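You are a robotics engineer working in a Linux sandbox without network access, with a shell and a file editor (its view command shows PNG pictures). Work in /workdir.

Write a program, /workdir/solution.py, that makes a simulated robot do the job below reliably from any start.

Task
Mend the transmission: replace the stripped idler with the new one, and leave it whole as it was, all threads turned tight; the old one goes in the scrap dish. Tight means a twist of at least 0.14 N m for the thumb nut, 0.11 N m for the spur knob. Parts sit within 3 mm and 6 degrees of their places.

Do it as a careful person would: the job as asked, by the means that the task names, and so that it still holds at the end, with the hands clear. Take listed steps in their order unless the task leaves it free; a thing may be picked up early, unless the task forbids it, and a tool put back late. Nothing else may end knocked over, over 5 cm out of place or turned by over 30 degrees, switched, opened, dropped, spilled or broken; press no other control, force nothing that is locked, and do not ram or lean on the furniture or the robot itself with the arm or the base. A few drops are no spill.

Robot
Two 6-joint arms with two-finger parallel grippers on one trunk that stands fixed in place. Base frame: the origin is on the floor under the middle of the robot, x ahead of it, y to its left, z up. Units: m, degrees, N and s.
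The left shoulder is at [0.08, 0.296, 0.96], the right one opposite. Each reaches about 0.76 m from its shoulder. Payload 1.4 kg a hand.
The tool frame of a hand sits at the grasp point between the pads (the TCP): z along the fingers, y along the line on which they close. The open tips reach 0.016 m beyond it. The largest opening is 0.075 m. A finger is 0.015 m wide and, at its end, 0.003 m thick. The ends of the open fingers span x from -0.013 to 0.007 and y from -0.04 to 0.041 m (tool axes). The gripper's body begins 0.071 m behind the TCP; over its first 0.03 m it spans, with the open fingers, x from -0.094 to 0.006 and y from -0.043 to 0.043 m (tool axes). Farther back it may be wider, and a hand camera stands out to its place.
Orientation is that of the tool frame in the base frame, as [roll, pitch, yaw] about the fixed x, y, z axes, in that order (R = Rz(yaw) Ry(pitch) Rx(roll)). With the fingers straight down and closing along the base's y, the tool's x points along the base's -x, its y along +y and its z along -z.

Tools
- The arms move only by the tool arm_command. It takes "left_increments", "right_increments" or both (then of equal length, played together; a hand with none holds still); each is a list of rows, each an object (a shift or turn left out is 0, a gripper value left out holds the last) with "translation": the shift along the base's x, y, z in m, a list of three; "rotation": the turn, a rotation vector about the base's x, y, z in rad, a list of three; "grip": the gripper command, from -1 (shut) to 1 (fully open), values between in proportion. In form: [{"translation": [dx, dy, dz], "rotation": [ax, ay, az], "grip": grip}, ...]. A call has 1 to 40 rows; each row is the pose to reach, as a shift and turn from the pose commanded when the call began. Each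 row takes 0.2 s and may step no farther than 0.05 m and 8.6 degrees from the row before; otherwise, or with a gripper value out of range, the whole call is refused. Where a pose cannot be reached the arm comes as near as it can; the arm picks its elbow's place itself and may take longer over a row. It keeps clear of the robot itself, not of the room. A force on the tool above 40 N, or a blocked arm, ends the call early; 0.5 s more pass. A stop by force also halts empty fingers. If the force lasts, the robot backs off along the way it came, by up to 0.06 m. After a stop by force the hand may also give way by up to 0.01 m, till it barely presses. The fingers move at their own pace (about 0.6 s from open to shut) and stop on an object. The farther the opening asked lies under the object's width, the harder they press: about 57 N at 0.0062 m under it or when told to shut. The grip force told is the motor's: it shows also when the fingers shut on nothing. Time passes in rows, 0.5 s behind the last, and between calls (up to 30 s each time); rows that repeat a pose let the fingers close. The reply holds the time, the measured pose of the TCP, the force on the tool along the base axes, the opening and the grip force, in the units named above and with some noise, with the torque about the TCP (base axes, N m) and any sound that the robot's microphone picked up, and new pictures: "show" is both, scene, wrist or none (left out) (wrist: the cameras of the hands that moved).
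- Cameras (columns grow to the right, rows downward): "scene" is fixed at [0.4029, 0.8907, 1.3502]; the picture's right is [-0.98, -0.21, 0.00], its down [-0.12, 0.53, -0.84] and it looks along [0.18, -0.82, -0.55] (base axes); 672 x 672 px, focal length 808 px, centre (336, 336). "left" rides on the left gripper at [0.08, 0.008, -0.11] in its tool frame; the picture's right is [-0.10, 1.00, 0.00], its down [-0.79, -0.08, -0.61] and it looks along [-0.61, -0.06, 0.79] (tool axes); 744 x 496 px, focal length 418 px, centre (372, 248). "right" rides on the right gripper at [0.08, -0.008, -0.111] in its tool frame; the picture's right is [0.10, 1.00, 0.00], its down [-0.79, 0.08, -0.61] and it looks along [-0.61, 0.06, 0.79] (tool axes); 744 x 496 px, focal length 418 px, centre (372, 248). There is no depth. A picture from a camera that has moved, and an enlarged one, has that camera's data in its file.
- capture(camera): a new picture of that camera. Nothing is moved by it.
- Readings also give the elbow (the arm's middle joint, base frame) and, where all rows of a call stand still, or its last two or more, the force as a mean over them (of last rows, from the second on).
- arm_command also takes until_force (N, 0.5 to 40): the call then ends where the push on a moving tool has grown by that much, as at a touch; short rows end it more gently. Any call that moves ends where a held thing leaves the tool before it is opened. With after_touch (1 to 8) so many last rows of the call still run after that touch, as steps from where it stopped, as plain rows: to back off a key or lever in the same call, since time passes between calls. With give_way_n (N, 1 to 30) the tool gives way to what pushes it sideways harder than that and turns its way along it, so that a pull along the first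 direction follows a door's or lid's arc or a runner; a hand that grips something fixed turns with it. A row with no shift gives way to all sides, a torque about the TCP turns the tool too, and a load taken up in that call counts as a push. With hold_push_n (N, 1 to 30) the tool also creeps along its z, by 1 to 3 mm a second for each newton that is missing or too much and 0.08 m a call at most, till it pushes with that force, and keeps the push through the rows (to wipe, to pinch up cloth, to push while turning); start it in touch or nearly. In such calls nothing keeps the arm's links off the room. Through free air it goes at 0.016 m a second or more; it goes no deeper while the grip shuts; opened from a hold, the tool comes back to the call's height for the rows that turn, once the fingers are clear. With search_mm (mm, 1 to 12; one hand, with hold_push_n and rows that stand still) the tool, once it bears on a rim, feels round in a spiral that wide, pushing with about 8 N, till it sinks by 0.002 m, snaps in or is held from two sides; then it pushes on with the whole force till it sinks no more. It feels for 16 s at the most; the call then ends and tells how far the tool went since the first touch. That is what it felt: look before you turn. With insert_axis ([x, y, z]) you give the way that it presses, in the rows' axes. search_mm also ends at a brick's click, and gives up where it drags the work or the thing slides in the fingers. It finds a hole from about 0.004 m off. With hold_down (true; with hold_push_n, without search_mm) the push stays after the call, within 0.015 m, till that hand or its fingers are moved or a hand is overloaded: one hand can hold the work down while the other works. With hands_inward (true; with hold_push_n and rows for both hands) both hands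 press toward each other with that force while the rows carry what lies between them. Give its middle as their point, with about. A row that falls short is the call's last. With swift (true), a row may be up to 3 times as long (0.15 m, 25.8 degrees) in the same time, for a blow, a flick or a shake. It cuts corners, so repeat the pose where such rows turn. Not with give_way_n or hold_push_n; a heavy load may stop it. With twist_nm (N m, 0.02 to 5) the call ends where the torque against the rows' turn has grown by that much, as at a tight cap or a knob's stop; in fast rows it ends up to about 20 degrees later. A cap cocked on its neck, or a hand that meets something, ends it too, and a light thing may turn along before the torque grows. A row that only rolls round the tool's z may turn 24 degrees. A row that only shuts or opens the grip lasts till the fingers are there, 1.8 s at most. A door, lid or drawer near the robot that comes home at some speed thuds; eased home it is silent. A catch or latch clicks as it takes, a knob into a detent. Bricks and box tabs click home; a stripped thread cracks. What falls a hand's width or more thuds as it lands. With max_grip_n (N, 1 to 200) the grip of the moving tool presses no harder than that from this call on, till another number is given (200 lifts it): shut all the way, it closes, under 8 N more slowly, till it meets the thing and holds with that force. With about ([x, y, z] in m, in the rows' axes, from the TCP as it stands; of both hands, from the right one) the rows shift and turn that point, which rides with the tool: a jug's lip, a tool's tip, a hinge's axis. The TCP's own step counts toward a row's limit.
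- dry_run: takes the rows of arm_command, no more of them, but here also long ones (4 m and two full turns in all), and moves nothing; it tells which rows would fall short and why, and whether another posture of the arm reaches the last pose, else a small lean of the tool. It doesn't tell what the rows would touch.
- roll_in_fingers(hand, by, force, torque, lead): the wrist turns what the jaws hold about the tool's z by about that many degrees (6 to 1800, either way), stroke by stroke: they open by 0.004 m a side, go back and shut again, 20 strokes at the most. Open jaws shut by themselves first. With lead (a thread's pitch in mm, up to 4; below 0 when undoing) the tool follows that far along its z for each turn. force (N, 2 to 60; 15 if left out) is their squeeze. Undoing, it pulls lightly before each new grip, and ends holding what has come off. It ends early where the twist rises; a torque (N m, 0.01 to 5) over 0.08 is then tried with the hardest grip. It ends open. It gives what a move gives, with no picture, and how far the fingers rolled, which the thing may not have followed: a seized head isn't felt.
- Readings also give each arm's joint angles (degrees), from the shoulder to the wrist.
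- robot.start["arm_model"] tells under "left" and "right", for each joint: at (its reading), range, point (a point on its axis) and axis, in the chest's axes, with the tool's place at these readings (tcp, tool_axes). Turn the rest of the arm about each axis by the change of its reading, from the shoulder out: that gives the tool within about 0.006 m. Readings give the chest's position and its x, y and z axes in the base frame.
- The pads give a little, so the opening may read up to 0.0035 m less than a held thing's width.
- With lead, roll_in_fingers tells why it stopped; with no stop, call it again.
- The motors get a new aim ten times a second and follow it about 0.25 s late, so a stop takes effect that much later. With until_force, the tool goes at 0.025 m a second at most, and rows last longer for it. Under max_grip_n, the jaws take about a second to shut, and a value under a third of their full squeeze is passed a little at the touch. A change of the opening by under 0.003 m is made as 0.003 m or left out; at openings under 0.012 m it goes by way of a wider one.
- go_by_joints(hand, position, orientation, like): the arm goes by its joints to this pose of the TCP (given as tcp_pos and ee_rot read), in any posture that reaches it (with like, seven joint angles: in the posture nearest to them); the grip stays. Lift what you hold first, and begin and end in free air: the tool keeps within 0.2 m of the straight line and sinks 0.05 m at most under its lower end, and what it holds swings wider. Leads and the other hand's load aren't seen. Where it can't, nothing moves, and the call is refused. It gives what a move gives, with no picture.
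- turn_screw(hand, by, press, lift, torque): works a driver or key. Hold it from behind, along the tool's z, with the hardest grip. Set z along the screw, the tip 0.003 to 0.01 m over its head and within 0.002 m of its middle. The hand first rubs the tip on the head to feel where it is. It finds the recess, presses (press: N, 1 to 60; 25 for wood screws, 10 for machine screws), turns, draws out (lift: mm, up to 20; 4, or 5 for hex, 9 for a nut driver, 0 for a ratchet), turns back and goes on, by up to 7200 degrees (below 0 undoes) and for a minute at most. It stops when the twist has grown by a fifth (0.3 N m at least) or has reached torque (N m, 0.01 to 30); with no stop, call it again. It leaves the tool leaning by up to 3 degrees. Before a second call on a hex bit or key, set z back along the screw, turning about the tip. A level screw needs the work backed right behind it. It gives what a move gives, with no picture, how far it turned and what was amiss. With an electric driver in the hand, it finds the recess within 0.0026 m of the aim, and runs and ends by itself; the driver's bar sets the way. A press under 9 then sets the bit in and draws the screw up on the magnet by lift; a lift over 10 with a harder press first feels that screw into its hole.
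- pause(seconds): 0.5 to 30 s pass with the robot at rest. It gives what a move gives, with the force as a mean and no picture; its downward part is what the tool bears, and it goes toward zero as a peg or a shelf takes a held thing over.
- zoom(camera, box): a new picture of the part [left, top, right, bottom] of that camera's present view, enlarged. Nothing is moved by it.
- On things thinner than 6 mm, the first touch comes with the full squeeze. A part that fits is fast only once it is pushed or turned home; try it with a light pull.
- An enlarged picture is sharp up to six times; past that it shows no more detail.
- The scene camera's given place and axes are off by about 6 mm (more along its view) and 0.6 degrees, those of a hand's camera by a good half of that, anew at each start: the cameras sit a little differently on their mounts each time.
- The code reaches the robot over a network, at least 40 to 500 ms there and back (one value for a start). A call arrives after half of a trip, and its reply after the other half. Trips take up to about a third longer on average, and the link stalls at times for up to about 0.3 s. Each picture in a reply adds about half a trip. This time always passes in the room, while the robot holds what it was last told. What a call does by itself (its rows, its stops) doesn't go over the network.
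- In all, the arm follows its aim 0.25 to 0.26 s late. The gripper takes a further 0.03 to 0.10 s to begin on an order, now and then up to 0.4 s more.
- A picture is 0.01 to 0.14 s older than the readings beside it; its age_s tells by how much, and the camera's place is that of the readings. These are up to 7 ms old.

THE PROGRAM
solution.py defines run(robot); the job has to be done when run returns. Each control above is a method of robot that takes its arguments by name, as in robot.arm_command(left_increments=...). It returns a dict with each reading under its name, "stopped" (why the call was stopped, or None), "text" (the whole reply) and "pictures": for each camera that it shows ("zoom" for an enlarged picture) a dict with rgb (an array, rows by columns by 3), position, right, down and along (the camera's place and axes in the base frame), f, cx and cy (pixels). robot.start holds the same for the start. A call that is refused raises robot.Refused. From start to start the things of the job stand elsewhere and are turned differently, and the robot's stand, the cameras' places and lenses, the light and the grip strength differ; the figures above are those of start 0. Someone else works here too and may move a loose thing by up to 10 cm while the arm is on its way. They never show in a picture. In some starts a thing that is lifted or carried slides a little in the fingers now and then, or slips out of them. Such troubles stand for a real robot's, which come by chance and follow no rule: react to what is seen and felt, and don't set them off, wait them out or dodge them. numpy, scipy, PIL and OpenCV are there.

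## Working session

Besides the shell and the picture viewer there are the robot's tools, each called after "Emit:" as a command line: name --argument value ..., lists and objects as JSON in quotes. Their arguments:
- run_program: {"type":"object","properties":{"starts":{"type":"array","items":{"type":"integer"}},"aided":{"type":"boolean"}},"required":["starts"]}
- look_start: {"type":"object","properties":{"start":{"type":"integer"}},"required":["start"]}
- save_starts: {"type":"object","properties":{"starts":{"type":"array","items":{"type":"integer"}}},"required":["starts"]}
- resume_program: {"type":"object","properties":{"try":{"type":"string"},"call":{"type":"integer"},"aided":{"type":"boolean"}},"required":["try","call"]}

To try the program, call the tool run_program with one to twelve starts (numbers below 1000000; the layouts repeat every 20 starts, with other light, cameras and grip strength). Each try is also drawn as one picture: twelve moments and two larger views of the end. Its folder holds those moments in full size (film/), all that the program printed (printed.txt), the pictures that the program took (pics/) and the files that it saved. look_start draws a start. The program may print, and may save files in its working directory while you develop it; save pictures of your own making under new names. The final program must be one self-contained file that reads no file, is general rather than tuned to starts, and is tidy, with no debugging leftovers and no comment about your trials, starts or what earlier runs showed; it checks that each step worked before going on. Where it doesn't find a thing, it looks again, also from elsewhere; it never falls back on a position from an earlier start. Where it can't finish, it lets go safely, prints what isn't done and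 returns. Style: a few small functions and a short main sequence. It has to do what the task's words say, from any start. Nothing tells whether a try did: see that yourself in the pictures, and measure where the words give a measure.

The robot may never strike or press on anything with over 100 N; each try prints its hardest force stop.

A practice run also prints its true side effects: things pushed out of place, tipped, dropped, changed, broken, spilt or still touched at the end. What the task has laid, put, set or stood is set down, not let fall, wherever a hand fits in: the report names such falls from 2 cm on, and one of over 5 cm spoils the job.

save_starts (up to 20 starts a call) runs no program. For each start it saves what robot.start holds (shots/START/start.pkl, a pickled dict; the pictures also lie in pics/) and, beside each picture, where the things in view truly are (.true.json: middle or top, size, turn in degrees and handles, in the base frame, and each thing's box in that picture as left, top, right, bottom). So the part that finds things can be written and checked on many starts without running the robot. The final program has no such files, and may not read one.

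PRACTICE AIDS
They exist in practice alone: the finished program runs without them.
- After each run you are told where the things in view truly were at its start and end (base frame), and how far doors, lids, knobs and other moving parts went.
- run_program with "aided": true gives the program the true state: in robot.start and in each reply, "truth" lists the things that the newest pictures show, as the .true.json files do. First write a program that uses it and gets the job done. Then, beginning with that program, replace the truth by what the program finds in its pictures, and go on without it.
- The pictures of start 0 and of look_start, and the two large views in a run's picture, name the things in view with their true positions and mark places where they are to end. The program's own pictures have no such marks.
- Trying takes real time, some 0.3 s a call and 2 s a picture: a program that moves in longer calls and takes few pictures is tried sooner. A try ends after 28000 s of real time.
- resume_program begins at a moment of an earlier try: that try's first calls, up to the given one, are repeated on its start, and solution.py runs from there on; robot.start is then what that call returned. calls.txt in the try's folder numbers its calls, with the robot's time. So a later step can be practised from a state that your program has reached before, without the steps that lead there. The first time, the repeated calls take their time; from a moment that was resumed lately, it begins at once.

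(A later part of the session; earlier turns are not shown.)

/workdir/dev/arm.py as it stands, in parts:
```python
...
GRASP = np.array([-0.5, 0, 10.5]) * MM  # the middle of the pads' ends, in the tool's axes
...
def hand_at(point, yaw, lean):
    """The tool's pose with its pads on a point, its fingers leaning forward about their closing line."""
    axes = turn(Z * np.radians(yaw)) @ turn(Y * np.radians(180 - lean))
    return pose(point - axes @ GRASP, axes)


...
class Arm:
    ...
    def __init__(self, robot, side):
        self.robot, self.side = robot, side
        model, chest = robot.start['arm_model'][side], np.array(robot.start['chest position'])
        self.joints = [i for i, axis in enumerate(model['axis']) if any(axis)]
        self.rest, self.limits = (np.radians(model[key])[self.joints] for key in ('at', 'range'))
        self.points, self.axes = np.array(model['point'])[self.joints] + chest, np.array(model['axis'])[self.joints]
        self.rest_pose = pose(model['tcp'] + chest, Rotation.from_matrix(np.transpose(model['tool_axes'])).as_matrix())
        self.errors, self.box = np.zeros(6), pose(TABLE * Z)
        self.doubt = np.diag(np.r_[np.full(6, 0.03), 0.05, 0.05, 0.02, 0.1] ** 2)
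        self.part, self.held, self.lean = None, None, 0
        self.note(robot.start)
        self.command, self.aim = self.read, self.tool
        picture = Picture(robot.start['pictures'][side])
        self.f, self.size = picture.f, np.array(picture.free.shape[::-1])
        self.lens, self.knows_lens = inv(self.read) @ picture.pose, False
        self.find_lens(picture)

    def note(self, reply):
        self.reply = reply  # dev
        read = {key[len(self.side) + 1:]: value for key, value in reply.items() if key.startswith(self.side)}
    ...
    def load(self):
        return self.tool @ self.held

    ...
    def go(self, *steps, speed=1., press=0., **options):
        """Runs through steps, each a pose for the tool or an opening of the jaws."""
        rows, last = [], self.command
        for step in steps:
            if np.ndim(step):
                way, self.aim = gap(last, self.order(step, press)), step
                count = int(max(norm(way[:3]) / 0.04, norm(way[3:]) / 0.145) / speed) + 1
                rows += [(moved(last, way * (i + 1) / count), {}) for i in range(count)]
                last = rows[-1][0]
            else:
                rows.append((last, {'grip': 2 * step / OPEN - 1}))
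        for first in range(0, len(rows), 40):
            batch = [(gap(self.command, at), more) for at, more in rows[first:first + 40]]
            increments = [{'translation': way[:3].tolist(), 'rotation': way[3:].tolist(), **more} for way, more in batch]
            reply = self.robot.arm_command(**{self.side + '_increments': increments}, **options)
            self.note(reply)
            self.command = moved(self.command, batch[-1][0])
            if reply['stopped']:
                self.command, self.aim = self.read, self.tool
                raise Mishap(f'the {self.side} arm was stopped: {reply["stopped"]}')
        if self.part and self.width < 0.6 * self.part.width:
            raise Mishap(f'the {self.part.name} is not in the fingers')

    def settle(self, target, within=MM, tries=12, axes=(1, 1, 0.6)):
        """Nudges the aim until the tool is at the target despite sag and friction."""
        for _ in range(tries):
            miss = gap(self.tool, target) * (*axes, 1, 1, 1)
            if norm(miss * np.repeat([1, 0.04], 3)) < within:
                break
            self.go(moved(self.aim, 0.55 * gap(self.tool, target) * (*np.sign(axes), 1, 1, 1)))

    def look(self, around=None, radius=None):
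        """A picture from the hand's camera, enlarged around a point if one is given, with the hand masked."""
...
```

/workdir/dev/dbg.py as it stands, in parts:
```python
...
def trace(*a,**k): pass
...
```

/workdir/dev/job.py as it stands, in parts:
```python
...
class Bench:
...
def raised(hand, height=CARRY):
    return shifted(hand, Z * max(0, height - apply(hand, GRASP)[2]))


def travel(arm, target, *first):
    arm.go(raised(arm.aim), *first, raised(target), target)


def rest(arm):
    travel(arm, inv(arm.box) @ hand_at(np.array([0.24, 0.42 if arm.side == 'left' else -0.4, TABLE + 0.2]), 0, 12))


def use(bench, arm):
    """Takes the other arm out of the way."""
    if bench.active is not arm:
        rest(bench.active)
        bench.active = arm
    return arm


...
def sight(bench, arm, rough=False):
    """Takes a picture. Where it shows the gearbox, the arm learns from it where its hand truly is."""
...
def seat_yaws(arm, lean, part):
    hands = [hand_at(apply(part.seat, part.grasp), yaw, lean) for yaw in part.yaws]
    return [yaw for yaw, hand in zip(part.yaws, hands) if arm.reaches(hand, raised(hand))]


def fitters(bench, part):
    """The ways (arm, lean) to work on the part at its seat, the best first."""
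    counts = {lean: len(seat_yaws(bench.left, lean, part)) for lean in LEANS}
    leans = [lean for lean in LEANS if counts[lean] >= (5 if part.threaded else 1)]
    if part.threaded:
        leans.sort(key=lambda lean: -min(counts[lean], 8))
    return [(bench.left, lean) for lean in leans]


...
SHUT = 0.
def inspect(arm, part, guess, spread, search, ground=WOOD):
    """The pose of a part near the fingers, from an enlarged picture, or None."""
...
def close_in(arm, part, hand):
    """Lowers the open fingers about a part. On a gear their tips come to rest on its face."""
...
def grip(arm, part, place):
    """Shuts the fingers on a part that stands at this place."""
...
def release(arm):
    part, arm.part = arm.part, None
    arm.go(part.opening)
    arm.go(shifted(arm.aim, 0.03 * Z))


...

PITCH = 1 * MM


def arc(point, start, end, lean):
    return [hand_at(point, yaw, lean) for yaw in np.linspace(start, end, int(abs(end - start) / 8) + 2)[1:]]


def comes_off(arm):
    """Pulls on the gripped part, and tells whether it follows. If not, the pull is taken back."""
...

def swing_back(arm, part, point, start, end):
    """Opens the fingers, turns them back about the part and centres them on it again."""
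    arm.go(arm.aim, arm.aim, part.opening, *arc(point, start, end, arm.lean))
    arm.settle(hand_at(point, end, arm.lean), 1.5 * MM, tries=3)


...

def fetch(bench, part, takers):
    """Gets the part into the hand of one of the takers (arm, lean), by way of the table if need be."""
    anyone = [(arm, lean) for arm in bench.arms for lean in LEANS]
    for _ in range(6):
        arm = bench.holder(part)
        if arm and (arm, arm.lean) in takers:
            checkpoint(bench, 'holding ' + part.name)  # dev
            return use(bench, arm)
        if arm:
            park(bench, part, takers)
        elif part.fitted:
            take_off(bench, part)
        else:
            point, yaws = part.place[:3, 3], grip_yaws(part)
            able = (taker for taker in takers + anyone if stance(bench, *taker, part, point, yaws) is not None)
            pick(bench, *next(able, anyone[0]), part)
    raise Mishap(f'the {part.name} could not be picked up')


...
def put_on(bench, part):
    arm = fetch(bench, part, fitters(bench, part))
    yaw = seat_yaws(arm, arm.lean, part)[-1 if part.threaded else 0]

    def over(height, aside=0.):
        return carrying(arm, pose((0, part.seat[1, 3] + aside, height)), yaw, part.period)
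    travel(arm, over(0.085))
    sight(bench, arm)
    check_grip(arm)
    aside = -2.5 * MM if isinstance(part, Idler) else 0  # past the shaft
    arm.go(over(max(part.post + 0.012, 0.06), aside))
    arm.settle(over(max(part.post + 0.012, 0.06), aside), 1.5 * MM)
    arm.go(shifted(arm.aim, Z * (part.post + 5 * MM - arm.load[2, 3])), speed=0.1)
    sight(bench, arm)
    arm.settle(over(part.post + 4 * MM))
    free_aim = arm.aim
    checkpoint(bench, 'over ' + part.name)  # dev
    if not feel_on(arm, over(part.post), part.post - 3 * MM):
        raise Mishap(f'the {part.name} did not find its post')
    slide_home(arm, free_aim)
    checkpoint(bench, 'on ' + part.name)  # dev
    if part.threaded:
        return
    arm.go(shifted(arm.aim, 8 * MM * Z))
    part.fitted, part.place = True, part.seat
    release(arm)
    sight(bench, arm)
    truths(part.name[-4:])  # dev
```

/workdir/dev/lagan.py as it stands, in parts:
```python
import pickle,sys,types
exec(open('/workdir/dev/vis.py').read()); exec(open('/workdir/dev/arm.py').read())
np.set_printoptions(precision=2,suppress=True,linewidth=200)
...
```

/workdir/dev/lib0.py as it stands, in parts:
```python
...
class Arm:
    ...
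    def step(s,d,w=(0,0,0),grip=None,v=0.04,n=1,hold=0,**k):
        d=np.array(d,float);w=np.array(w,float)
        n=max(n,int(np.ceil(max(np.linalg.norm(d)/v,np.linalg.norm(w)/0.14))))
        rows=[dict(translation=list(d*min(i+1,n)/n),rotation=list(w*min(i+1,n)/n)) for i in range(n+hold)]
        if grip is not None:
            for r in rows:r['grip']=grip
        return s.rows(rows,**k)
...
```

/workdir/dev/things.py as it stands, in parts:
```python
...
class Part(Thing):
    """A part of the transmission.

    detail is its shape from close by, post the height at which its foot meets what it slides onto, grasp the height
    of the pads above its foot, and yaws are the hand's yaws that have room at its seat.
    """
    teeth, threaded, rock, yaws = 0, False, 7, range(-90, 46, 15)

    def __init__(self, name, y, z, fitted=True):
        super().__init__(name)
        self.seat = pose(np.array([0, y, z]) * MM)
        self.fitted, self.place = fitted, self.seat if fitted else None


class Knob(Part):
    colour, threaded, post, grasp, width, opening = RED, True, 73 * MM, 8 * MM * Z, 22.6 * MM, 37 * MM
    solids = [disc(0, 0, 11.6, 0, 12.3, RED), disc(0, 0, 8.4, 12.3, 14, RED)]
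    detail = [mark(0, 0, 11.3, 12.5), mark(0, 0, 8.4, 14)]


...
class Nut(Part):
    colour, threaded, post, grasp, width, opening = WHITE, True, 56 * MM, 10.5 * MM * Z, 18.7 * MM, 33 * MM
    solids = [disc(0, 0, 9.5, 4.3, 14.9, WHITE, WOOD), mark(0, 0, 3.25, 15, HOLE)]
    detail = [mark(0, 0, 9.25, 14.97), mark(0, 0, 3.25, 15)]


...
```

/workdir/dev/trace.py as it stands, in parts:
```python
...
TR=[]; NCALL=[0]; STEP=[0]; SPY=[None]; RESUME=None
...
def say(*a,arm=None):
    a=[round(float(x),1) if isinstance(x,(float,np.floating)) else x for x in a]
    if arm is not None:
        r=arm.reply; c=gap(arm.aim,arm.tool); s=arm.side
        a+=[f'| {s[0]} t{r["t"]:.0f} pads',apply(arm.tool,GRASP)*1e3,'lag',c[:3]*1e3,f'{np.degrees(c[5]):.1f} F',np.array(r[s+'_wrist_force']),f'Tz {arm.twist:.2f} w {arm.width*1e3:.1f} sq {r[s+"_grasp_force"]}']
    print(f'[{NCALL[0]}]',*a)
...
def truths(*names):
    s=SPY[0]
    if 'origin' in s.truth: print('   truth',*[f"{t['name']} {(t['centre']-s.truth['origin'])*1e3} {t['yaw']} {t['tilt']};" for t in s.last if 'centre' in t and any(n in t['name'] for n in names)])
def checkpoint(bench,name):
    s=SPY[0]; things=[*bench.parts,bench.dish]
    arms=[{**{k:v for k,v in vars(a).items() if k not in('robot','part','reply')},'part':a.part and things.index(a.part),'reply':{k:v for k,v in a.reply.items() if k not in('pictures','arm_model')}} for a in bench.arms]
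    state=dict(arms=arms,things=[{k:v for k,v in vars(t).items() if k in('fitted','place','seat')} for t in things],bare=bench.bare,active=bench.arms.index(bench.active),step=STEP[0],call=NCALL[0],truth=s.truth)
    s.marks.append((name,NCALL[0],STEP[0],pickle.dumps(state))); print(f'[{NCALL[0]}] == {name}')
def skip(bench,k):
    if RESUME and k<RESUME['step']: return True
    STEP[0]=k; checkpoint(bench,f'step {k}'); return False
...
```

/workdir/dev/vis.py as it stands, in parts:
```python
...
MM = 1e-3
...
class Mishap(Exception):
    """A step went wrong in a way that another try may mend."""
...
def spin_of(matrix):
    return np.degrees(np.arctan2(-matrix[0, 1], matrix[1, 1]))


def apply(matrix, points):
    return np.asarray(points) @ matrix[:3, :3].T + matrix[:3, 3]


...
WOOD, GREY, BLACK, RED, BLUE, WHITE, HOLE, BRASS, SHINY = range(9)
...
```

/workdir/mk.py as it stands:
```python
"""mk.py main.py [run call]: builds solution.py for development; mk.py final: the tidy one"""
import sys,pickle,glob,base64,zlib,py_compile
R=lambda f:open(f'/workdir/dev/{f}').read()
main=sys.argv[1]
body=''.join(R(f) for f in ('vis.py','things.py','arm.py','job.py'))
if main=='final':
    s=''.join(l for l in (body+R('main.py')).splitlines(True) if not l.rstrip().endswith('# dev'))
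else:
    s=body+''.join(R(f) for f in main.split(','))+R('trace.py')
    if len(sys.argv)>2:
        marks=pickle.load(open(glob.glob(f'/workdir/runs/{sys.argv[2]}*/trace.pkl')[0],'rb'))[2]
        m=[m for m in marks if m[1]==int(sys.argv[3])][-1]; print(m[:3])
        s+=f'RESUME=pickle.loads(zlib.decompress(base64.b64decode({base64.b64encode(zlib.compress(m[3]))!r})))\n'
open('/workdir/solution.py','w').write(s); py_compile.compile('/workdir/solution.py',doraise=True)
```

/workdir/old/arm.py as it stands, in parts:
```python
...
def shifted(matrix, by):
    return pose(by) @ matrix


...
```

```bash
cd /workdir && cat runs/018_start2/printed.txt | tail -70; tail -5 runs/018_start2/calls.txt
```

```text
   truth thumb nut [ 0. 70. 58.] -44.0 0;
[641] == gripped
[642] mid | l t977 pads [-1.1 71.7 57.3] lag [-1.   1.5 -3.2] 0.3 F [ 5.1 -1.5  2.4] Tz 0.05 w 19.3 sq 13.3
[643] stroke 5 | l t978 pads [-0.8 72.5 56.7] lag [-0.8  2.3 -3.8] 0.1 F [-0.1 -1.5  2.5] Tz 0.09 w 19.3 sq 13.5
   truth thumb nut [ 0. 70. 57.] -177.0 0;
[648] == gripped
[649] mid | l t990 pads [-0.7 71.3 57.3] lag [-0.6  1.2 -2.9] 0.2 F [-9.5  1.5  2.7] Tz 0.09 w 19.0 sq 14.0
[650] stroke 6 | l t991 pads [-0.7 71.  57. ] lag [-0.6  0.8 -3.2] 0.2 F [-5.4 -0.2  2.1] Tz 0.01 w 19.0 sq 14.7
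   truth thumb nut [ 0. 70. 57.] 47.0 0;
[655] == gripped
[656] mid | l t1002 pads [-0.5 71.6 56.8] lag [-0.5  1.5 -3.1] 0.1 F [-8.8  1.   1.7] Tz 0.06 w 19.2 sq 14.4
[657] stroke 7 | l t1004 pads [-0.5 71.  57.1] lag [-0.4  1.  -2.8] 0.2 F [-1.  -1.1  1.5] Tz 0.05 w 19.2 sq 14.2
   truth thumb nut [ 0. 70. 56.] -87.0 0;
[662] == gripped
[663] mid | l t1015 pads [-0.8 71.9 57.4] lag [-0.8  1.8 -2.1] 0.2 F [-4.3  0.5  0.9] Tz 0.10 w 19.0 sq 14.1
[664] stroke 8 | l t1016 pads [-0.6 71.5 56.7] lag [-0.6  1.4 -2.8] -0.0 F [-9.6  0.   2. ] Tz 0.08 w 19.0 sq 13.4
   truth thumb nut [ 0. 70. 56.] 137.0 0;
[668] == gripped
[669] mid | l t1027 pads [-0.9 71.2 55.9] lag [-0.8  1.2 -3.2] 0.4 F [-9.6  0.9  2.5] Tz 0.01 w 19.5 sq 7.8
[670] stroke 9 | l t1028 pads [-1.  70.7 55.7] lag [-0.9  0.6 -3.4] 0.1 F [-9.   1.2  2. ] Tz 0.03 w 19.5 sq 7.2
   truth thumb nut [ 0. 70. 56.] 5.0 0;
[675] == gripped
[676] mid | l t1040 pads [-0.3 72.  55.1] lag [-0.2  1.8 -3.6] 0.2 F [ 4.8 -2.2  0.6] Tz 0.06 w 19.0 sq 13.7
[677] stroke 10 | l t1041 pads [-0.7 71.3 53.9] lag [-0.6  1.3 -4.9] 0.0 F [-5.5 -0.2  1.9] Tz 0.05 w 19.0 sq 14.0
   truth thumb nut [ 0. 70. 55.] -132.0 0;
[683] == gripped
[684] mid | l t1054 pads [-1.1 71.9 55.1] lag [-1.   1.7 -3.2] 0.3 F [-6.1  0.   1.9] Tz 0.01 w 19.2 sq 13.8
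[685] stroke 11 | l t1055 pads [-0.7 71.9 55. ] lag [-0.6  1.8 -3.3] 0.2 F [-3.3 -0.2  0.5] Tz 0.04 w 19.2 sq 13.5
   truth thumb nut [ 0. 70. 55.] 94.0 0;
[690] == gripped
[691] mid | l t1066 pads [-0.8 71.9 55.7] lag [-0.7  1.7 -2.2] 0.3 F [ 4.  -1.4  1.7] Tz 0.05 w 19.0 sq 13.4
[692] stroke 12 | l t1068 pads [-0.4 71.8 55. ] lag [-0.4  1.7 -3. ] 0.4 F [1.1 0.7 2.8] Tz 0.07 w 19.0 sq 13.4
   truth thumb nut [ 0. 70. 55.] -42.0 0;
[698] == gripped
[699] mid | l t1080 pads [-0.8 71.6 54.7] lag [-0.8  1.5 -2.9] 0.4 F [ 2.1 -3.  -1.2] Tz 0.08 w 19.2 sq 13.6
[700] stroke 13 | l t1081 pads [-0.2 71.3 54. ] lag [-0.2  1.2 -3.6] 0.4 F [ 5.4 -2.1  2.1] Tz 0.08 w 19.2 sq 14.1
   truth thumb nut [ 0. 70. 54.] -175.0 0;
[705] == gripped
[706] mid | l t1093 pads [-1.  71.9 54.2] lag [-1.   1.8 -3.1] 0.4 F [-3.3  0.8  2.2] Tz 0.11 w 19.0 sq 12.5
[707] stroke 14 | l t1094 pads [-0.4 72.  53.9] lag [-0.3  1.9 -3.3] -0.1 F [-1.5 -0.9  1.3] Tz 0.07 w 19.0 sq 13.0
   truth thumb nut [ 0. 70. 54.] 48.0 0;
[712] == gripped
[713] mid | l t1105 pads [-1.2 71.7 53.7] lag [-1.2  1.6 -3.2] 0.1 F [ 0.  -0.8  1.4] Tz 0.07 w 19.0 sq 13.6
[714] stroke 15 | l t1107 pads [-0.7 71.8 53.5] lag [-0.7  1.7 -3.3] 0.7 F [ 1.9 -0.7  0.5] Tz 0.14 w 19.0 sq 13.0
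   truth thumb nut [ 0. 70. 53.] -81.0 0;
[719] == gripped
[720] mid | l t1118 pads [ 0.3 69.8 53.8] lag [ 0.3 -0.2 -2.7] 0.9 F [ 2.2 -1.6  2.4] Tz 0.13 w 19.2 sq 13.6
[721] stroke 16 | l t1120 pads [-1.  72.7 53.2] lag [-1.   2.6 -3.3] 0.9 F [-3.6  0.6  1.9] Tz 0.06 w 19.0 sq 13.1
   truth thumb nut [ 0. 70. 53.] -132.0 0;
[726] == gripped
[727] mid | l t1131 pads [-0.  70.  53.4] lag [-0.  -0.1 -3.1] 0.9 F [-4.3  0.3  1.2] Tz 0.12 w 18.9 sq 12.8
[728] stroke 17 | l t1132 pads [-0.9 72.7 53. ] lag [-0.9  2.5 -3.4] 0.4 F [-7.3  1.   1.7] Tz 0.06 w 19.2 sq 13.4
   truth thumb nut [ 0. 70. 53.] -138.0 0;
[733] == gripped
[734] mid | l t1144 pads [-0.6 71.4 53.3] lag [-0.6  1.3 -3.2] 0.9 F [-4.2  0.6  1.1] Tz 0.20 w 19.0 sq 12.5
[735] stroke 18 | l t1145 pads [-1.5 71.8 53. ] lag [-1.4  1.6 -3.5] 0.9 F [-8.   0.6  0.6] Tz 0.09 w 19.5 sq 14.7
   truth thumb nut [ 0. 70. 53.] -147.0 0;
[740] == gripped
[741] mid | l t1157 pads [-1.3 72.3 53.3] lag [-1.3  2.2 -3.2] 0.8 F [-3.6  1.3  1.7] Tz 0.13 w 19.3 sq 13.7
[742] stroke 19 | l t1158 pads [-1.3 74.7 53.3] lag [-1.2  4.6 -3.1] 0.9 F [-0.9  0.2  2.4] Tz 0.09 w 19.6 sq 10.1
   truth thumb nut [ 0. 70. 53.] -149.0 0;
[748] == gripped
[749] mid | l t1171 pads [-0.3 69.2 53.3] lag [-0.3 -0.9 -3.2] 0.4 F [-7.3  0.7  1.3] Tz 0.11 w 19.3 sq 9.2
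[750] stroke 20 | l t1172 pads [-0.9 72.7 53.1] lag [-0.9  2.6 -3.4] 0.8 F [-9.8  1.   1.8] Tz 0.13 w 19.5 sq 10.1
   truth thumb nut [ 0. 70. 53.] -149.0 0;
[755] == gripped
[756] mid | l t1183 pads [ 0.3 69.5 54.1] lag [ 0.4 -0.6 -2.4] 0.6 F [ 5.7 -1.7  0.6] Tz 0.10 w 19.3 sq 8.3
[757] stroke 21 | l t1185 pads [-1.4 72.7 53. ] lag [-1.4  2.5 -3.5] 0.5 F [-9.   0.5  1.1] Tz 0.12 w 19.5 sq 9.4
   truth thumb nut [ 0. 70. 53.] -148.0 0;
[762] == gripped
758 1184.7 s zoom
759 1189.5 s arm_command
760 1190.3 s arm_command
761 1191.0 s arm_command
762 1192.8 s arm_command
```

```bash
cd /workdir && cat > dev/x7.py <<'EOF'


def run(robot):
    bench = Bench(robot)
    knob, spur, near, far, cover, old, new = bench.parts
    arm, part = bench.left, near
    yaws = seat_yaws(arm, arm.lean, part)
    first, last = yaws[-1], yaws[0]
    z = 0.052
    stops = 0
    for k in range(24):
        point = np.array([0, 0.07, z]) + part.grasp
        if k == 0: point = apply(arm.tool, GRASP)
        try:
            arm.go(*arc(point, first, last, arm.lean), press=3, twist_nm=0.18)
        except Mishap as m:
            stops += 1
        say('stroke', k, spin_of(arm.tool), arm=arm)
        if k > 12:
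            arm.look(point, 0.03)
            truths('nut')
        z = max(0.046, z - PITCH * 135 / 360)
        arm.part = None
        arm.go(part.opening)
        swing_back(arm, part, np.array([0, 0.07, z]) + part.grasp, spin_of(arm.tool), first)
        if stops >= 4: break
        arm.go(SHUT, max_grip_n=45)
        arm.part = part
    # how firmly does it hold against undoing?
    point = np.array([0, 0.07, z]) + part.grasp
    checkpoint(bench, 'tight')
    for force in (10, 15, 20, 25, 30, 40, 50):
        swing_back(arm, part, point, spin_of(arm.tool), -60)
        arm.go(SHUT, max_grip_n=force)
        arm.go(*arc(point, -60, -30, arm.lean))
        say('undo', force, arm=arm)
        arm.look(point, 0.03)
        truths('nut')
EOF
python3 mk.py x7.py 017 606
```

```text
('on left thumb nut', 606, 0)
```

Emit:
resume_program --try "017_start2" --call 606 --aided true

```text
start 2: the program ran to its end; ended at 1222 s after 166 calls; force stops 0; side effects: cover nut is still touched; picture: runs/020_start2/film.png
truly, at the start (base frame, m): idler middle [0.333, -0.038, 0.749], turned -23.0 degrees; transmission cover middle [0.51, 0.102, 0.775], turned -90.0 degrees; spur gear middle [0.51, 0.132, 0.796], turned -90.0 degrees; thumb nut middle [0.51, 0.172, 0.793], turned -90.0 degrees; thumb nut middle [0.51, 0.032, 0.793], turned -90.0 degrees; spur knob middle [0.51, 0.132, 0.81], turned -90.0 degrees; gear scrap top [0.525, -0.21, 0.744], turned -91.0 degrees; scrap dish middle [0.525, -0.21, 0.752], turned -91.0 degrees
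truly, at the end (base frame, m): top gear middle [0.51, 0.132, 0.78], turned -90.0 degrees; transmission cover middle [0.51, 0.101, 0.775], turned -90.0 degrees; spur gear middle [0.412, 0.095, 0.747], turned -45.0 degrees; thumb nut middle [0.51, 0.172, 0.794], turned -49.0 degrees; thumb nut middle [0.361, 0.135, 0.747], turned -120.0 degrees; spur knob middle [0.404, 0.152, 0.747], turned -146.0 degrees; stripped idler middle [0.534, -0.208, 0.753], turned -60.0 degrees; gear scrap top [0.525, -0.21, 0.744], turned -91.0 degrees; leaflet middle [0.761, 0.156, 0.873], turned -94.0 degrees; scrap dish middle [0.525, -0.21, 0.752], turned -91.0 degrees
he measured one
[714] stroke 17 43.9 | l t1161 pads [-1.  70.7 58.6] lag [0. 0. 0.] 0.0 F [-7.3  0.9  1.4] Tz 0.00 w 18.3 sq 42.5
   truth thumb nut [ 0. 70. 53.] -119.0 0; thumb nut [-149.   33.    7.] -120.0 0;
[721] STOPPED stopped in row 2 (left hand): the torque grew by the amount asked; the commanded pose is now the measured one
[721] text: stopped in row 2 (left hand): the torque grew by the amount asked; the commanded pose is now the measured one
[721] stroke 18 44.6 | l t1167 pads [-0.6 72.  55.5] lag [0. 0. 0.] -0.0 F [-7.6  0.9  0.3] Tz -0.11 w 18.6 sq 45.4
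   truth thumb nut [ 0. 70. 53.] -120.0 0; thumb nut [-149.   33.    7.] -120.0 0;
[729] STOPPED stopped in row 2 (left hand): the torque grew by the amount asked; the commanded pose is now the measured one
[729] text: stopped in row 2 (left hand): the torque grew by the amount asked; the commanded pose is now the measured one
[729] stroke 19 43.7 | l t1174 pads [ 0.5 73.6 56.1] lag [0. 0. 0.] -0.0 F [-6.1  3.  -0.3] Tz -0.08 w 18.5 sq 44.7
   truth thumb nut [ 0. 70. 53.] -120.0 0; thumb nut [-149.   33.    7.] -120.0 0;
[732] == tight
[737] undo 10 | l t1185 pads [ 2.  68.5 55.8] lag [ 2.  -1.4 -0.7] -0.2 F [ 2.4 -0.5  1.3] Tz -0.12 w 19.5 sq 10.0
   truth thumb nut [ 0. 70. 53.] -120.0 0; thumb nut [-149.   33.    7.] -120.0 0;
[742] undo 15 | l t1191 pads [-0.2 68.9 57.3] lag [-0.2 -1.1  0.8] -0.3 F [-5.9  2.9  0.4] Tz -0.20 w 19.3 sq 13.6
   truth thumb nut [ 0. 70. 53.] -120.0 0; thumb nut [-149.   33.    7.] -120.0 0;
[747] undo 20 | l t1197 pads [ 3.3 67.1 56.3] lag [ 3.2 -2.9 -0.2] -0.6 F [ 3.  -0.5  0.5] Tz -0.15 w 19.0 sq 19.3
   truth thumb nut [ 0. 70. 53.] -119.0 0; thumb nut [-149.   33.    7.] -120.0 0;
[754] undo 25 | l t1204 pads [ 0.9 68.1 54.8] lag [ 0.9 -1.8 -1.7] -0.7 F [-3.   1.7  0. ] Tz -0.15 w 19.0 sq 22.6
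   truth thumb nut [ 0. 70. 53.] -119.0 0; thumb nut [-149.   33.    7.] -120.0 0;
[759] undo 30 | l t1210 pads [ 1.5 68.4 57.4] lag [ 1.5 -1.5  0.9] -0.9 F [ 5.1 -0.4  0.6] Tz -0.24 w 18.6 sq 28.5
   truth thumb nut [ 0. 70. 53.] -110.0 0; thumb nut [-149.   33.    7.] -120.0 0;
[766] undo 40 | l t1217 pads [-0.3 69.8 55.5] lag [-0.3 -0.1 -1. ] 0.1 F [-2.8  0.3 -0.2] Tz -0.12 w 18.6 sq 38.5
   truth thumb nut [ 0. 70. 53.] -79.0 0; thumb nut [-149.   33.    7.] -120.0 0;
[771] undo 50 | l t1222 pads [ 1.  69.2 57.3] lag [ 1.  -0.8  0.8] 0.0 F [-0.7 -0.7  0.5] Tz -0.10 w 18.5 sq 51.0
   truth thumb nut [ 0. 70. 54.] -49.0 0; thumb nut [-149.   33.    7.] -120.0 0;
```

```bash
cd /workdir && grep -v text: runs/020_start2/printed.txt | head -50; python3 - <<'EOF'
import pickle,glob,numpy as np
for f in sorted(glob.glob('/workdir/runs/*/trace.pkl')):
    try: TR,log,*m=pickle.load(open(f,'rb'))
    except Exception as e: continue
    print(f.split('/')[-2],max([o.get('left_grasp_force',0) for n,a,k,o in log]+[0]))
EOF
```

```text
[607] stroke 0 -90.1 | l t917 pads [-0.4 70.5 59.5] lag [-0.2 -0.3 -0.6] -0.1 F [-7.1 -0.1  1.3] Tz 0.01 w 18.3 sq 51.0
[613] stroke 1 -90.1 | l t931 pads [-0.5 71.  58.5] lag [-0.4  0.8 -3.6] -0.1 F [ 4.2 -1.8  2.5] Tz 0.05 w 18.9 sq 42.6
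[618] stroke 2 -90.3 | l t946 pads [-0.8 70.3 59.9] lag [-0.6  0.2 -1.8] -0.3 F [-9.7  0.2  1.1] Tz 0.09 w 18.3 sq 40.3
[623] stroke 3 -89.7 | l t960 pads [-0.4 70.9 60.8] lag [-0.4  0.7 -0.5] 0.3 F [ 1.4 -0.1  1.4] Tz 0.05 w 18.8 sq 43.9
[629] stroke 4 -89.9 | l t974 pads [-0.7 71.8 59.2] lag [-0.6  1.6 -1.7] 0.1 F [-4.   0.1  1.5] Tz 0.01 w 18.6 sq 44.2
[636] stroke 5 -89.7 | l t990 pads [-0.4 71.9 59.5] lag [-0.3  1.7 -1.1] 0.3 F [-1.6 -0.2  1.2] Tz 0.02 w 18.9 sq 44.4
[643] stroke 6 -89.9 | l t1007 pads [-0.8 71.3 59. ] lag [-0.7  1.2 -1.2] 0.1 F [-4.  -0.5  1.8] Tz 0.02 w 18.6 sq 40.5
[649] stroke 7 -90.0 | l t1022 pads [-0.4 71.7 56.7] lag [-0.3  1.5 -3.1] -0.0 F [-4.7  0.4  1.2] Tz 0.02 w 18.9 sq 43.8
[654] stroke 8 -89.7 | l t1037 pads [-0.5 70.1 58.3] lag [-0.5 -0.1 -1.1] 0.3 F [-2.5  0.9  1.8] Tz 0.05 w 18.3 sq 39.7
[660] stroke 9 -90.1 | l t1052 pads [-0.6 71.  57.3] lag [-0.5  0.8 -1.7] -0.1 F [-8.7  0.9  0.5] Tz 0.05 w 18.8 sq 43.7
[666] stroke 10 -90.2 | l t1066 pads [-1.4 70.6 54.8] lag [-1.3  0.4 -3.8] -0.2 F [-11.5   1.5   1.4] Tz 0.04 w 18.6 sq 44.5
[673] stroke 11 -89.7 | l t1083 pads [-0.5 71.3 55.3] lag [-0.5  1.1 -3. ] 0.3 F [1. 0. 3.] Tz 0.04 w 18.9 sq 44.1
[679] stroke 12 -90.2 | l t1098 pads [-0.7 69.9 55.8] lag [-0.7 -0.2 -2.2] -0.2 F [-11.5   1.6   2.5] Tz 0.08 w 18.3 sq 40.2
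[686] stroke 13 -90.0 | l t1114 pads [-0.6 71.7 53.8] lag [-0.5  1.5 -3.7] -0.0 F [ 7.3 -1.4  1.2] Tz 0.04 w 18.9 sq 45.7
   truth thumb nut [ 0. 70. 54.] -180.0 0; thumb nut [-149.   33.    7.] -120.0 0;
[694] stroke 14 -89.9 | l t1130 pads [-0.4 71.9 56.4] lag [-0.4  1.7 -0.8] 0.1 F [ 3.5 -1.3  0.5] Tz 0.09 w 18.6 sq 44.9
   truth thumb nut [ 0. 70. 54.] 45.0 0; thumb nut [-149.   33.    7.] -120.0 0;
[702] stroke 15 -89.7 | l t1145 pads [-0.8 72.2 53.1] lag [-0.8  1.9 -3.7] 0.3 F [-10.7  -0.1   1.9] Tz 0.00 w 18.9 sq 44.3
   truth thumb nut [ 0. 70. 53.] -89.0 0; thumb nut [-149.   33.    7.] -120.0 0;
[708] STOPPED stopped in row 6 (left hand): the torque grew by the amount asked; the commanded pose is now the measured one
[708] stroke 16 16.8 | l t1155 pads [ 0.4 71.6 54.6] lag [0. 0. 0.] 0.0 F [-3.4  1.4  0. ] Tz -0.08 w 18.5 sq 39.6
   truth thumb nut [ 0. 70. 53.] -116.0 0; thumb nut [-149.   33.    7.] -120.0 0;
[714] STOPPED stopped in row 2 (left hand): the torque grew by the amount asked; the commanded pose is now the measured one
[714] stroke 17 43.9 | l t1161 pads [-1.  70.7 58.6] lag [0. 0. 0.] 0.0 F [-7.3  0.9  1.4] Tz 0.00 w 18.3 sq 42.5
   truth thumb nut [ 0. 70. 53.] -119.0 0; thumb nut [-149.   33.    7.] -120.0 0;
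[721] STOPPED stopped in row 2 (left hand): the torque grew by the amount asked; the commanded pose is now the measured one
[721] stroke 18 44.6 | l t1167 pads [-0.6 72.  55.5] lag [0. 0. 0.] -0.0 F [-7.6  0.9  0.3] Tz -0.11 w 18.6 sq 45.4
   truth thumb nut [ 0. 70. 53.] -120.0 0; thumb nut [-149.   33.    7.] -120.0 0;
[729] STOPPED stopped in row 2 (left hand): the torque grew by the amount asked; the commanded pose is now the measured one
[729] stroke 19 43.7 | l t1174 pads [ 0.5 73.6 56.1] lag [0. 0. 0.] -0.0 F [-6.1  3.  -0.3] Tz -0.08 w 18.5 sq 44.7
   truth thumb nut [ 0. 70. 53.] -120.0 0; thumb nut [-149.   33.    7.] -120.0 0;
[732] == tight
[737] undo 10 | l t1185 pads [ 2.  68.5 55.8] lag [ 2.  -1.4 -0.7] -0.2 F [ 2.4 -0.5  1.3] Tz -0.12 w 19.5 sq 10.0
   truth thumb nut [ 0. 70. 53.] -120.0 0; thumb nut [-149.   33.    7.] -120.0 0;
[742] undo 15 | l t1191 pads [-0.2 68.9 57.3] lag [-0.2 -1.1  0.8] -0.3 F [-5.9  2.9  0.4] Tz -0.20 w 19.3 sq 13.6
   truth thumb nut [ 0. 70. 53.] -120.0 0; thumb nut [-149.   33.    7.] -120.0 0;
[747] undo 20 | l t1197 pads [ 3.3 67.1 56.3] lag [ 3.2 -2.9 -0.2] -0.6 F [ 3.  -0.5  0.5] Tz -0.15 w 19.0 sq 19.3
   truth thumb nut [ 0. 70. 53.] -119.0 0; thumb nut [-149.   33.    7.] -120.0 0;
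[754] undo 25 | l t1204 pads [ 0.9 68.1 54.8] lag [ 0.9 -1.8 -1.7] -0.7 F [-3.   1.7  0. ] Tz -0.15 w 19.0 sq 22.6
   truth thumb nut [ 0. 70. 53.] -119.0 0; thumb nut [-149.   33.    7.] -120.0 0;
[759] undo 30 | l t1210 pads [ 1.5 68.4 57.4] lag [ 1.5 -1.5  0.9] -0.9 F [ 5.1 -0.4  0.6] Tz -0.24 w 18.6 sq 28.5
   truth thumb nut [ 0. 70. 53.] -110.0 0; thumb nut [-149.   33.    7.] -120.0 0;
[766] undo 40 | l t1217 pads [-0.3 69.8 55.5] lag [-0.3 -0.1 -1. ] 0.1 F [-2.8  0.3 -0.2] Tz -0.12 w 18.6 sq 38.5
   truth thumb nut [ 0. 70. 53.] -79.0 0; thumb nut [-149.   33.    7.] -120.0 0;
[771] undo 50 | l t1222 pads [ 1.  69.2 57.3] lag [ 1.  -0.8  0.8] 0.0 F [-0.7 -0.7  0.5] Tz -0.10 w 18.5 sq 51.0
   truth thumb nut [ 0. 70. 54.] -49.0 0; thumb nut [-149.   33.    7.] -120.0 0;
007_start18 26.7
008_start18 54.4
009_start0 0.1
009_start1 0.1
009_start2 0.1
009_start3 0.1
009_start4 0.2
009_start5 0.1
009_start6 0.2
009_start7 0.1
009_start8 0.2
009_start9 0.1
010_start2 51.9
011_start2 0.2
012_start2 51.3
013_start2 51.5
014_start2 51.5
015_start2 51.8
016_start2 51.9
017_start2 51.7
018_start2 51.0
019_start2 51.3
020_start2 51.0
```

```bash
cd /workdir && python3 - <<'EOF'
import re
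p='dev/arm.py'; s=open(p).read()
s=s.replace('''        """Runs through steps, each a pose for the tool or an opening of the jaws."""''','''        """Runs through steps, each a pose for the tool or an opening of the jaws. True if twist_nm ended them."""''')
s=s.replace('''                self.command, self.aim = self.read, self.tool
                raise Mishap(f'the {self.side} arm was stopped: {reply["stopped"]}')
        if self.part and self.width < 0.6 * self.part.width:
            raise Mishap(f'the {self.part.name} is not in the fingers')
''','''                self.command, self.aim = self.read, self.tool
                if 'torque grew' in reply['stopped']:
                    return True
                raise Mishap(f'the {self.side} arm was stopped: {reply["stopped"]}')
        if self.part and self.width < 0.6 * self.part.width:
            raise Mishap(f'the {self.part.name} is not in the fingers')
        return False
''')
open(p,'w').write(s)
p='dev/things.py'; s=open(p).read()
s=s.replace("teeth, threaded, rock, yaws = 0, False, 7,","teeth, twist, rock, yaws = 0, 0, 7,")
s=s.replace("colour, threaded, post, grasp, width, opening = RED, True,","colour, twist, post, grasp, width, opening = RED, 0.17,")
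s=s.replace("colour, threaded, post, grasp, width, opening = WHITE, True,","colour, twist, post, grasp, width, opening = WHITE, 0.2,")
open(p,'w').write(s)
p='dev/job.py'; s=open(p).read()
s=s.replace('part.threaded','part.twist')
a=s.index('def swing_back'); b=s.index('def fetch')
s=s[:a]+'''def swing_back(arm, part, yaw):
    """Opens the fingers, turns them back about the part and grips it again."""
    point, arm.part = apply(part.place, part.grasp), None
    arm.go(arm.aim, arm.aim, part.opening, *arc(point, spin_of(arm.aim), yaw, arm.lean))
    arm.settle(hand_at(point, yaw, arm.lean), 1.5 * MM, tries=3)
    grip(arm, part, part.place)


def stroke(arm, part, first, last, **options):
    """Turns the gripped part along its thread, and tells whether twist_nm ended that."""
    stopped = arm.go(*arc(apply(part.place, part.grasp), first, last, arm.lean), **options)
    height = part.place[2, 3] + PITCH * (spin_of(arm.tool) - first) / 360
    part.place = shifted(part.seat, Z * np.clip(height - part.seat[2, 3], 0, THREAD))
    return stopped


def take_hold(bench, part, way):
    """Grips a fitted part, ready to turn it left (way 1) or right (-1). Gives the arm and that turn's end yaws."""
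    arm, arm.lean = fitters(bench, part)[0]
    yaws = seat_yaws(use(bench, arm), arm.lean, part)[::way]
    hand = hand_at(apply(part.place, part.grasp), yaws[0], arm.lean)
    say('take hold', part.name, arm.lean, yaws)  # dev
    travel(arm, shifted(hand, 0.025 * Z), part.opening)
    sight(bench, arm)
    close_in(arm, part, hand)
    grip(arm, part, part.place)
    return arm, yaws[0], yaws[-1]


def unscrew(arm, part, first, last):
    for _ in range(int(2 * THREAD / PITCH * 360 / (last - first))):
        stroke(arm, part, first, last)
        if comes_off(arm):
            return
        swing_back(arm, part, first)
    raise Mishap(f'the {part.name} does not come off')


def take_off(bench, part):
    arm, first, last = take_hold(bench, part, 1)
    if part.twist:
        unscrew(arm, part, first, last)
    part.fitted = False
    arm.go(raised(arm.aim), speed=0.15)


'''+s[b:]
s=s.replace("PITCH = 1 * MM\n","PITCH, THREAD = 1 * MM, 6 * MM\n")
a=s.index("    checkpoint(bench, 'on ' + part.name)")
s=s[:a]+'''    home = shifted(part.seat, THREAD * Z) if part.twist else part.seat
    say('home?', (arm.load[2, 3] - home[2, 3]) * 1e3)  # dev
    if arm.load[2, 3] > home[2, 3] + 3.5 * MM:
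        raise Mishap(f'the {part.name} does not go home')
    arm.go(shifted(arm.aim, 8 * MM * Z))
    part.fitted, part.place = True, home
    release(arm)
    height_on_post(bench, arm, part)  # dev


def height_on_post(bench, arm, part):
    """How far above its seat the camera sees a fitted part."""
    sight(bench, arm)
    truths(part.name[-3:])  # dev
    place = inspect(arm, part, part.place, (2 * MM, 0.02), 5 * MM, GREY)
    if place is None:
        say('height: not seen')  # dev
        return None
    eye = (arm.tool @ arm.lens)[:3, 3]
    ray, axis = apply(place, part.height * Z) - eye, part.seat[:3, 3] - eye
    height = ray[2] * (axis[:2] @ ray[:2]) / (ray[:2] @ ray[:2]) - axis[2] - part.height
    say('height', part.name, height * 1e3, (place[:3, 3] - part.seat[:3, 3]) * 1e3)  # dev
    return height


def tighten(bench, part):
    """Turns a part down its thread until it has borne its twist in two strokes running."""
    arm, first, last = take_hold(bench, part, -1)
    stops = 0
    for _ in range(int(2 * THREAD / PITCH * 360 / (first - last))):
        stops = stops + 1 if stroke(arm, part, first, last, press=3, twist_nm=part.twist) else 0
        say('stroke', stops, spin_of(arm.tool), part.place[2, 3] * 1e3, arm=arm)  # dev
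        if stops == 2:
            break
        swing_back(arm, part, first)
    release(arm)
    height_on_post(bench, arm, part)
    if stops < 2:
        raise Mishap(f'the {part.name} does not get tight')
'''
open(p,'w').write(s)
EOF
cat > dev/main0.py <<'EOF'


def plan(bench):
    knob, spur, near, far, cover, old, new = bench.parts
    return [(find_gearbox,), (survey,), (survey_right,), (search, new), (search, bench.dish),
            *((lay_aside, part) for part in (knob, spur, near, far, cover)), (scrap, old),
            (put_on, new), (put_on, cover), (put_on, near), (tighten, near), (put_on, far), (tighten, far),
            (put_on, spur), (put_on, knob), (tighten, knob)]


def run(robot):
    bench = Bench(robot)
    for k, (step, *things) in enumerate(plan(bench)):
        if skip(bench, k): continue  # dev
        step(bench, *things)
    rest(bench.active)
EOF
cat > dev/x8.py <<'EOF'


def run(robot):
    bench = Bench(robot)
    knob, spur, near, far, cover, old, new = bench.parts
    near.fitted, near.place = True, near.seat
    bench.left.go(shifted(bench.left.aim, 0.03*Z))
    height_on_post(bench, bench.left, near)
    for k, (step, *things) in enumerate([(put_on, far), (tighten, far), (put_on, spur), (put_on, knob), (tighten, knob)]):
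        if skip(bench, k): continue  # dev
        step(bench, *things)
    rest(bench.active)
EOF
python3 mk.py x8.py 020 732
```

```text
('tight', 732, 0)
```

Emit:
resume_program --try "020_start2" --call 732 --aided true

```text
start 2: the program ran to its end; ended at 1738 s after 280 calls; force stops 0; side effects: none; picture: runs/021_start2/film.png
truly, at the start (base frame, m): idler middle [0.333, -0.038, 0.749], turned -23.0 degrees; transmission cover middle [0.51, 0.102, 0.775], turned -90.0 degrees; spur gear middle [0.51, 0.132, 0.796], turned -90.0 degrees; thumb nut middle [0.51, 0.172, 0.793], turned -90.0 degrees; thumb nut middle [0.51, 0.032, 0.793], turned -90.0 degrees; spur knob middle [0.51, 0.132, 0.81], turned -90.0 degrees; gear scrap top [0.525, -0.21, 0.744], turned -91.0 degrees; scrap dish middle [0.525, -0.21, 0.752], turned -91.0 degrees
truly, at the end (base frame, m): transmission cover middle [0.51, 0.101, 0.775], turned -90.0 degrees; spur gear middle [0.511, 0.132, 0.796], turned -92.0 degrees; thumb nut middle [0.51, 0.172, 0.793], turned -120.0 degrees; thumb nut middle [0.51, 0.032, 0.793], turned -105.0 degrees; spur knob middle [0.51, 0.132, 0.81], turned -84.0 degrees; stripped idler middle [0.534, -0.208, 0.753], turned -60.0 degrees; gear scrap top [0.525, -0.21, 0.744], turned -91.0 degrees; scrap dish middle [0.525, -0.21, 0.752], turned -91.0 degrees
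t1647 pads [-1.3 28.5 74.3] lag [-1.3 -1.5  0.7] 0.4 F [ 2.6 -2.4  1.1] Tz 0.07 w 22.8 sq 50.8
[980] grip spur knob | l t1654 pads [ 0.9 30.7 74.1] lag [1.  1.4 2.6] 0.3 F [-2.1  1.5  0.4] Tz -0.04 w 22.3 sq 51.4
[981] stroke 0 -89.4 64.9 | l t1660 pads [-1.3 27.4 72.8] lag [-1.4 -2.5 -0.5] 0.6 F [-10.3   0.8   1.1] Tz 0.09 w 22.3 sq 50.4
[984] grip spur knob | l t1666 pads [ 0.4 30.3 73.5] lag [0.4 0.9 2.2] 0.1 F [-1.   0.9  0. ] Tz 0.00 w 22.8 sq 50.7
[985] stroke 0 -89.8 64.5 | l t1672 pads [-1.5 28.6 72.4] lag [-1.4 -1.4 -0.5] 0.2 F [-9.1  1.7  1. ] Tz 0.06 w 22.8 sq 50.6
[989] grip spur knob | l t1680 pads [ 0.5 30.2 73.3] lag [1.5 1.7 2.4] 0.3 F [-2.6  2.1 -0.4] Tz -0.06 w 22.3 sq 51.3
[990] stroke 0 -89.4 64.1 | l t1686 pads [-1.4 28.  72.1] lag [-1.4 -2.  -0.4] 0.6 F [-9.   2.   1.3] Tz 0.08 w 22.3 sq 51.4
[993] grip spur knob | l t1693 pads [ 0.6 30.2 73.3] lag [1.8 1.5 3.3] 0.2 F [1.2 0.2 1.5] Tz -0.03 w 22.8 sq 51.3
[994] stroke 0 -89.7 63.8 | l t1699 pads [-1.4 27.9 72.4] lag [-1.3 -2.   0.2] 0.3 F [-0.1 -0.9  3.2] Tz 0.06 w 22.8 sq 50.8
[998] grip spur knob | l t1706 pads [ 0.7 30.8 72.5] lag [1.3 2.  2.4] 0.5 F [-2.3  1.9  0. ] Tz 0.01 w 22.3 sq 51.6
[999] stroke 0 -90.0 63.4 | l t1712 pads [-1.7 26.8 71.3] lag [-1.6 -3.1 -0.4] -0.0 F [-6.1  1.1  4. ] Tz 0.04 w 22.3 sq 51.2
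[1001] grip spur knob | l t1718 pads [ 1.  30.7 72.7] lag [0.9 0.7 1.3] 0.2 F [ 0.2 -1.5  0.9] Tz -0.03 w 22.8 sq 50.9
[1002] STOPPED stopped in row 17 (left hand): the torque grew by the amount asked; the commanded pose is now the measured one
[1002] text: stopped in row 17 (left hand): the torque grew by the amount asked; the commanded pose is now the measured one
[1002] stroke 1 -79.5 63.0 | l t1725 pads [-1.  26.4 72.5] lag [0. 0. 0.] -0.0 F [0.9 0.1 0.4] Tz -0.08 w 22.8 sq 50.3
[1006] grip spur knob | l t1732 pads [ 0.2 29.8 71.5] lag [1.  1.2 1.3] 0.7 F [-1.9  1.6  0.1] Tz -0.03 w 22.7 sq 51.1
[1007] STOPPED stopped in row 3 (left hand): the torque grew by the amount asked; the commanded pose is now the measured one
[1007] text: stopped in row 3 (left hand): the torque grew by the amount asked; the commanded pose is now the measured one
[1007] stroke 2 37.2 63.0 | l t1733 pads [ 1.  31.1 71.5] lag [0. 0. 0.] -0.0 F [-5.4  1.9 -2.2] Tz -0.08 w 22.8 sq 50.7
[1010] #27 n28 f418 share 0.80 d [0.4 0.  0.4] [0.  0.1 0.1]
   truth spur knob [ 0. 30. 70.] -84.0 0;
[1011] #28 n2 f1977 share 0.95 d [-0.3 -0.1  0.8] [ 0.1  0.  -0. ]
[1011] height spur knob 0.5 [-0.3 -0.1  0.8]
```

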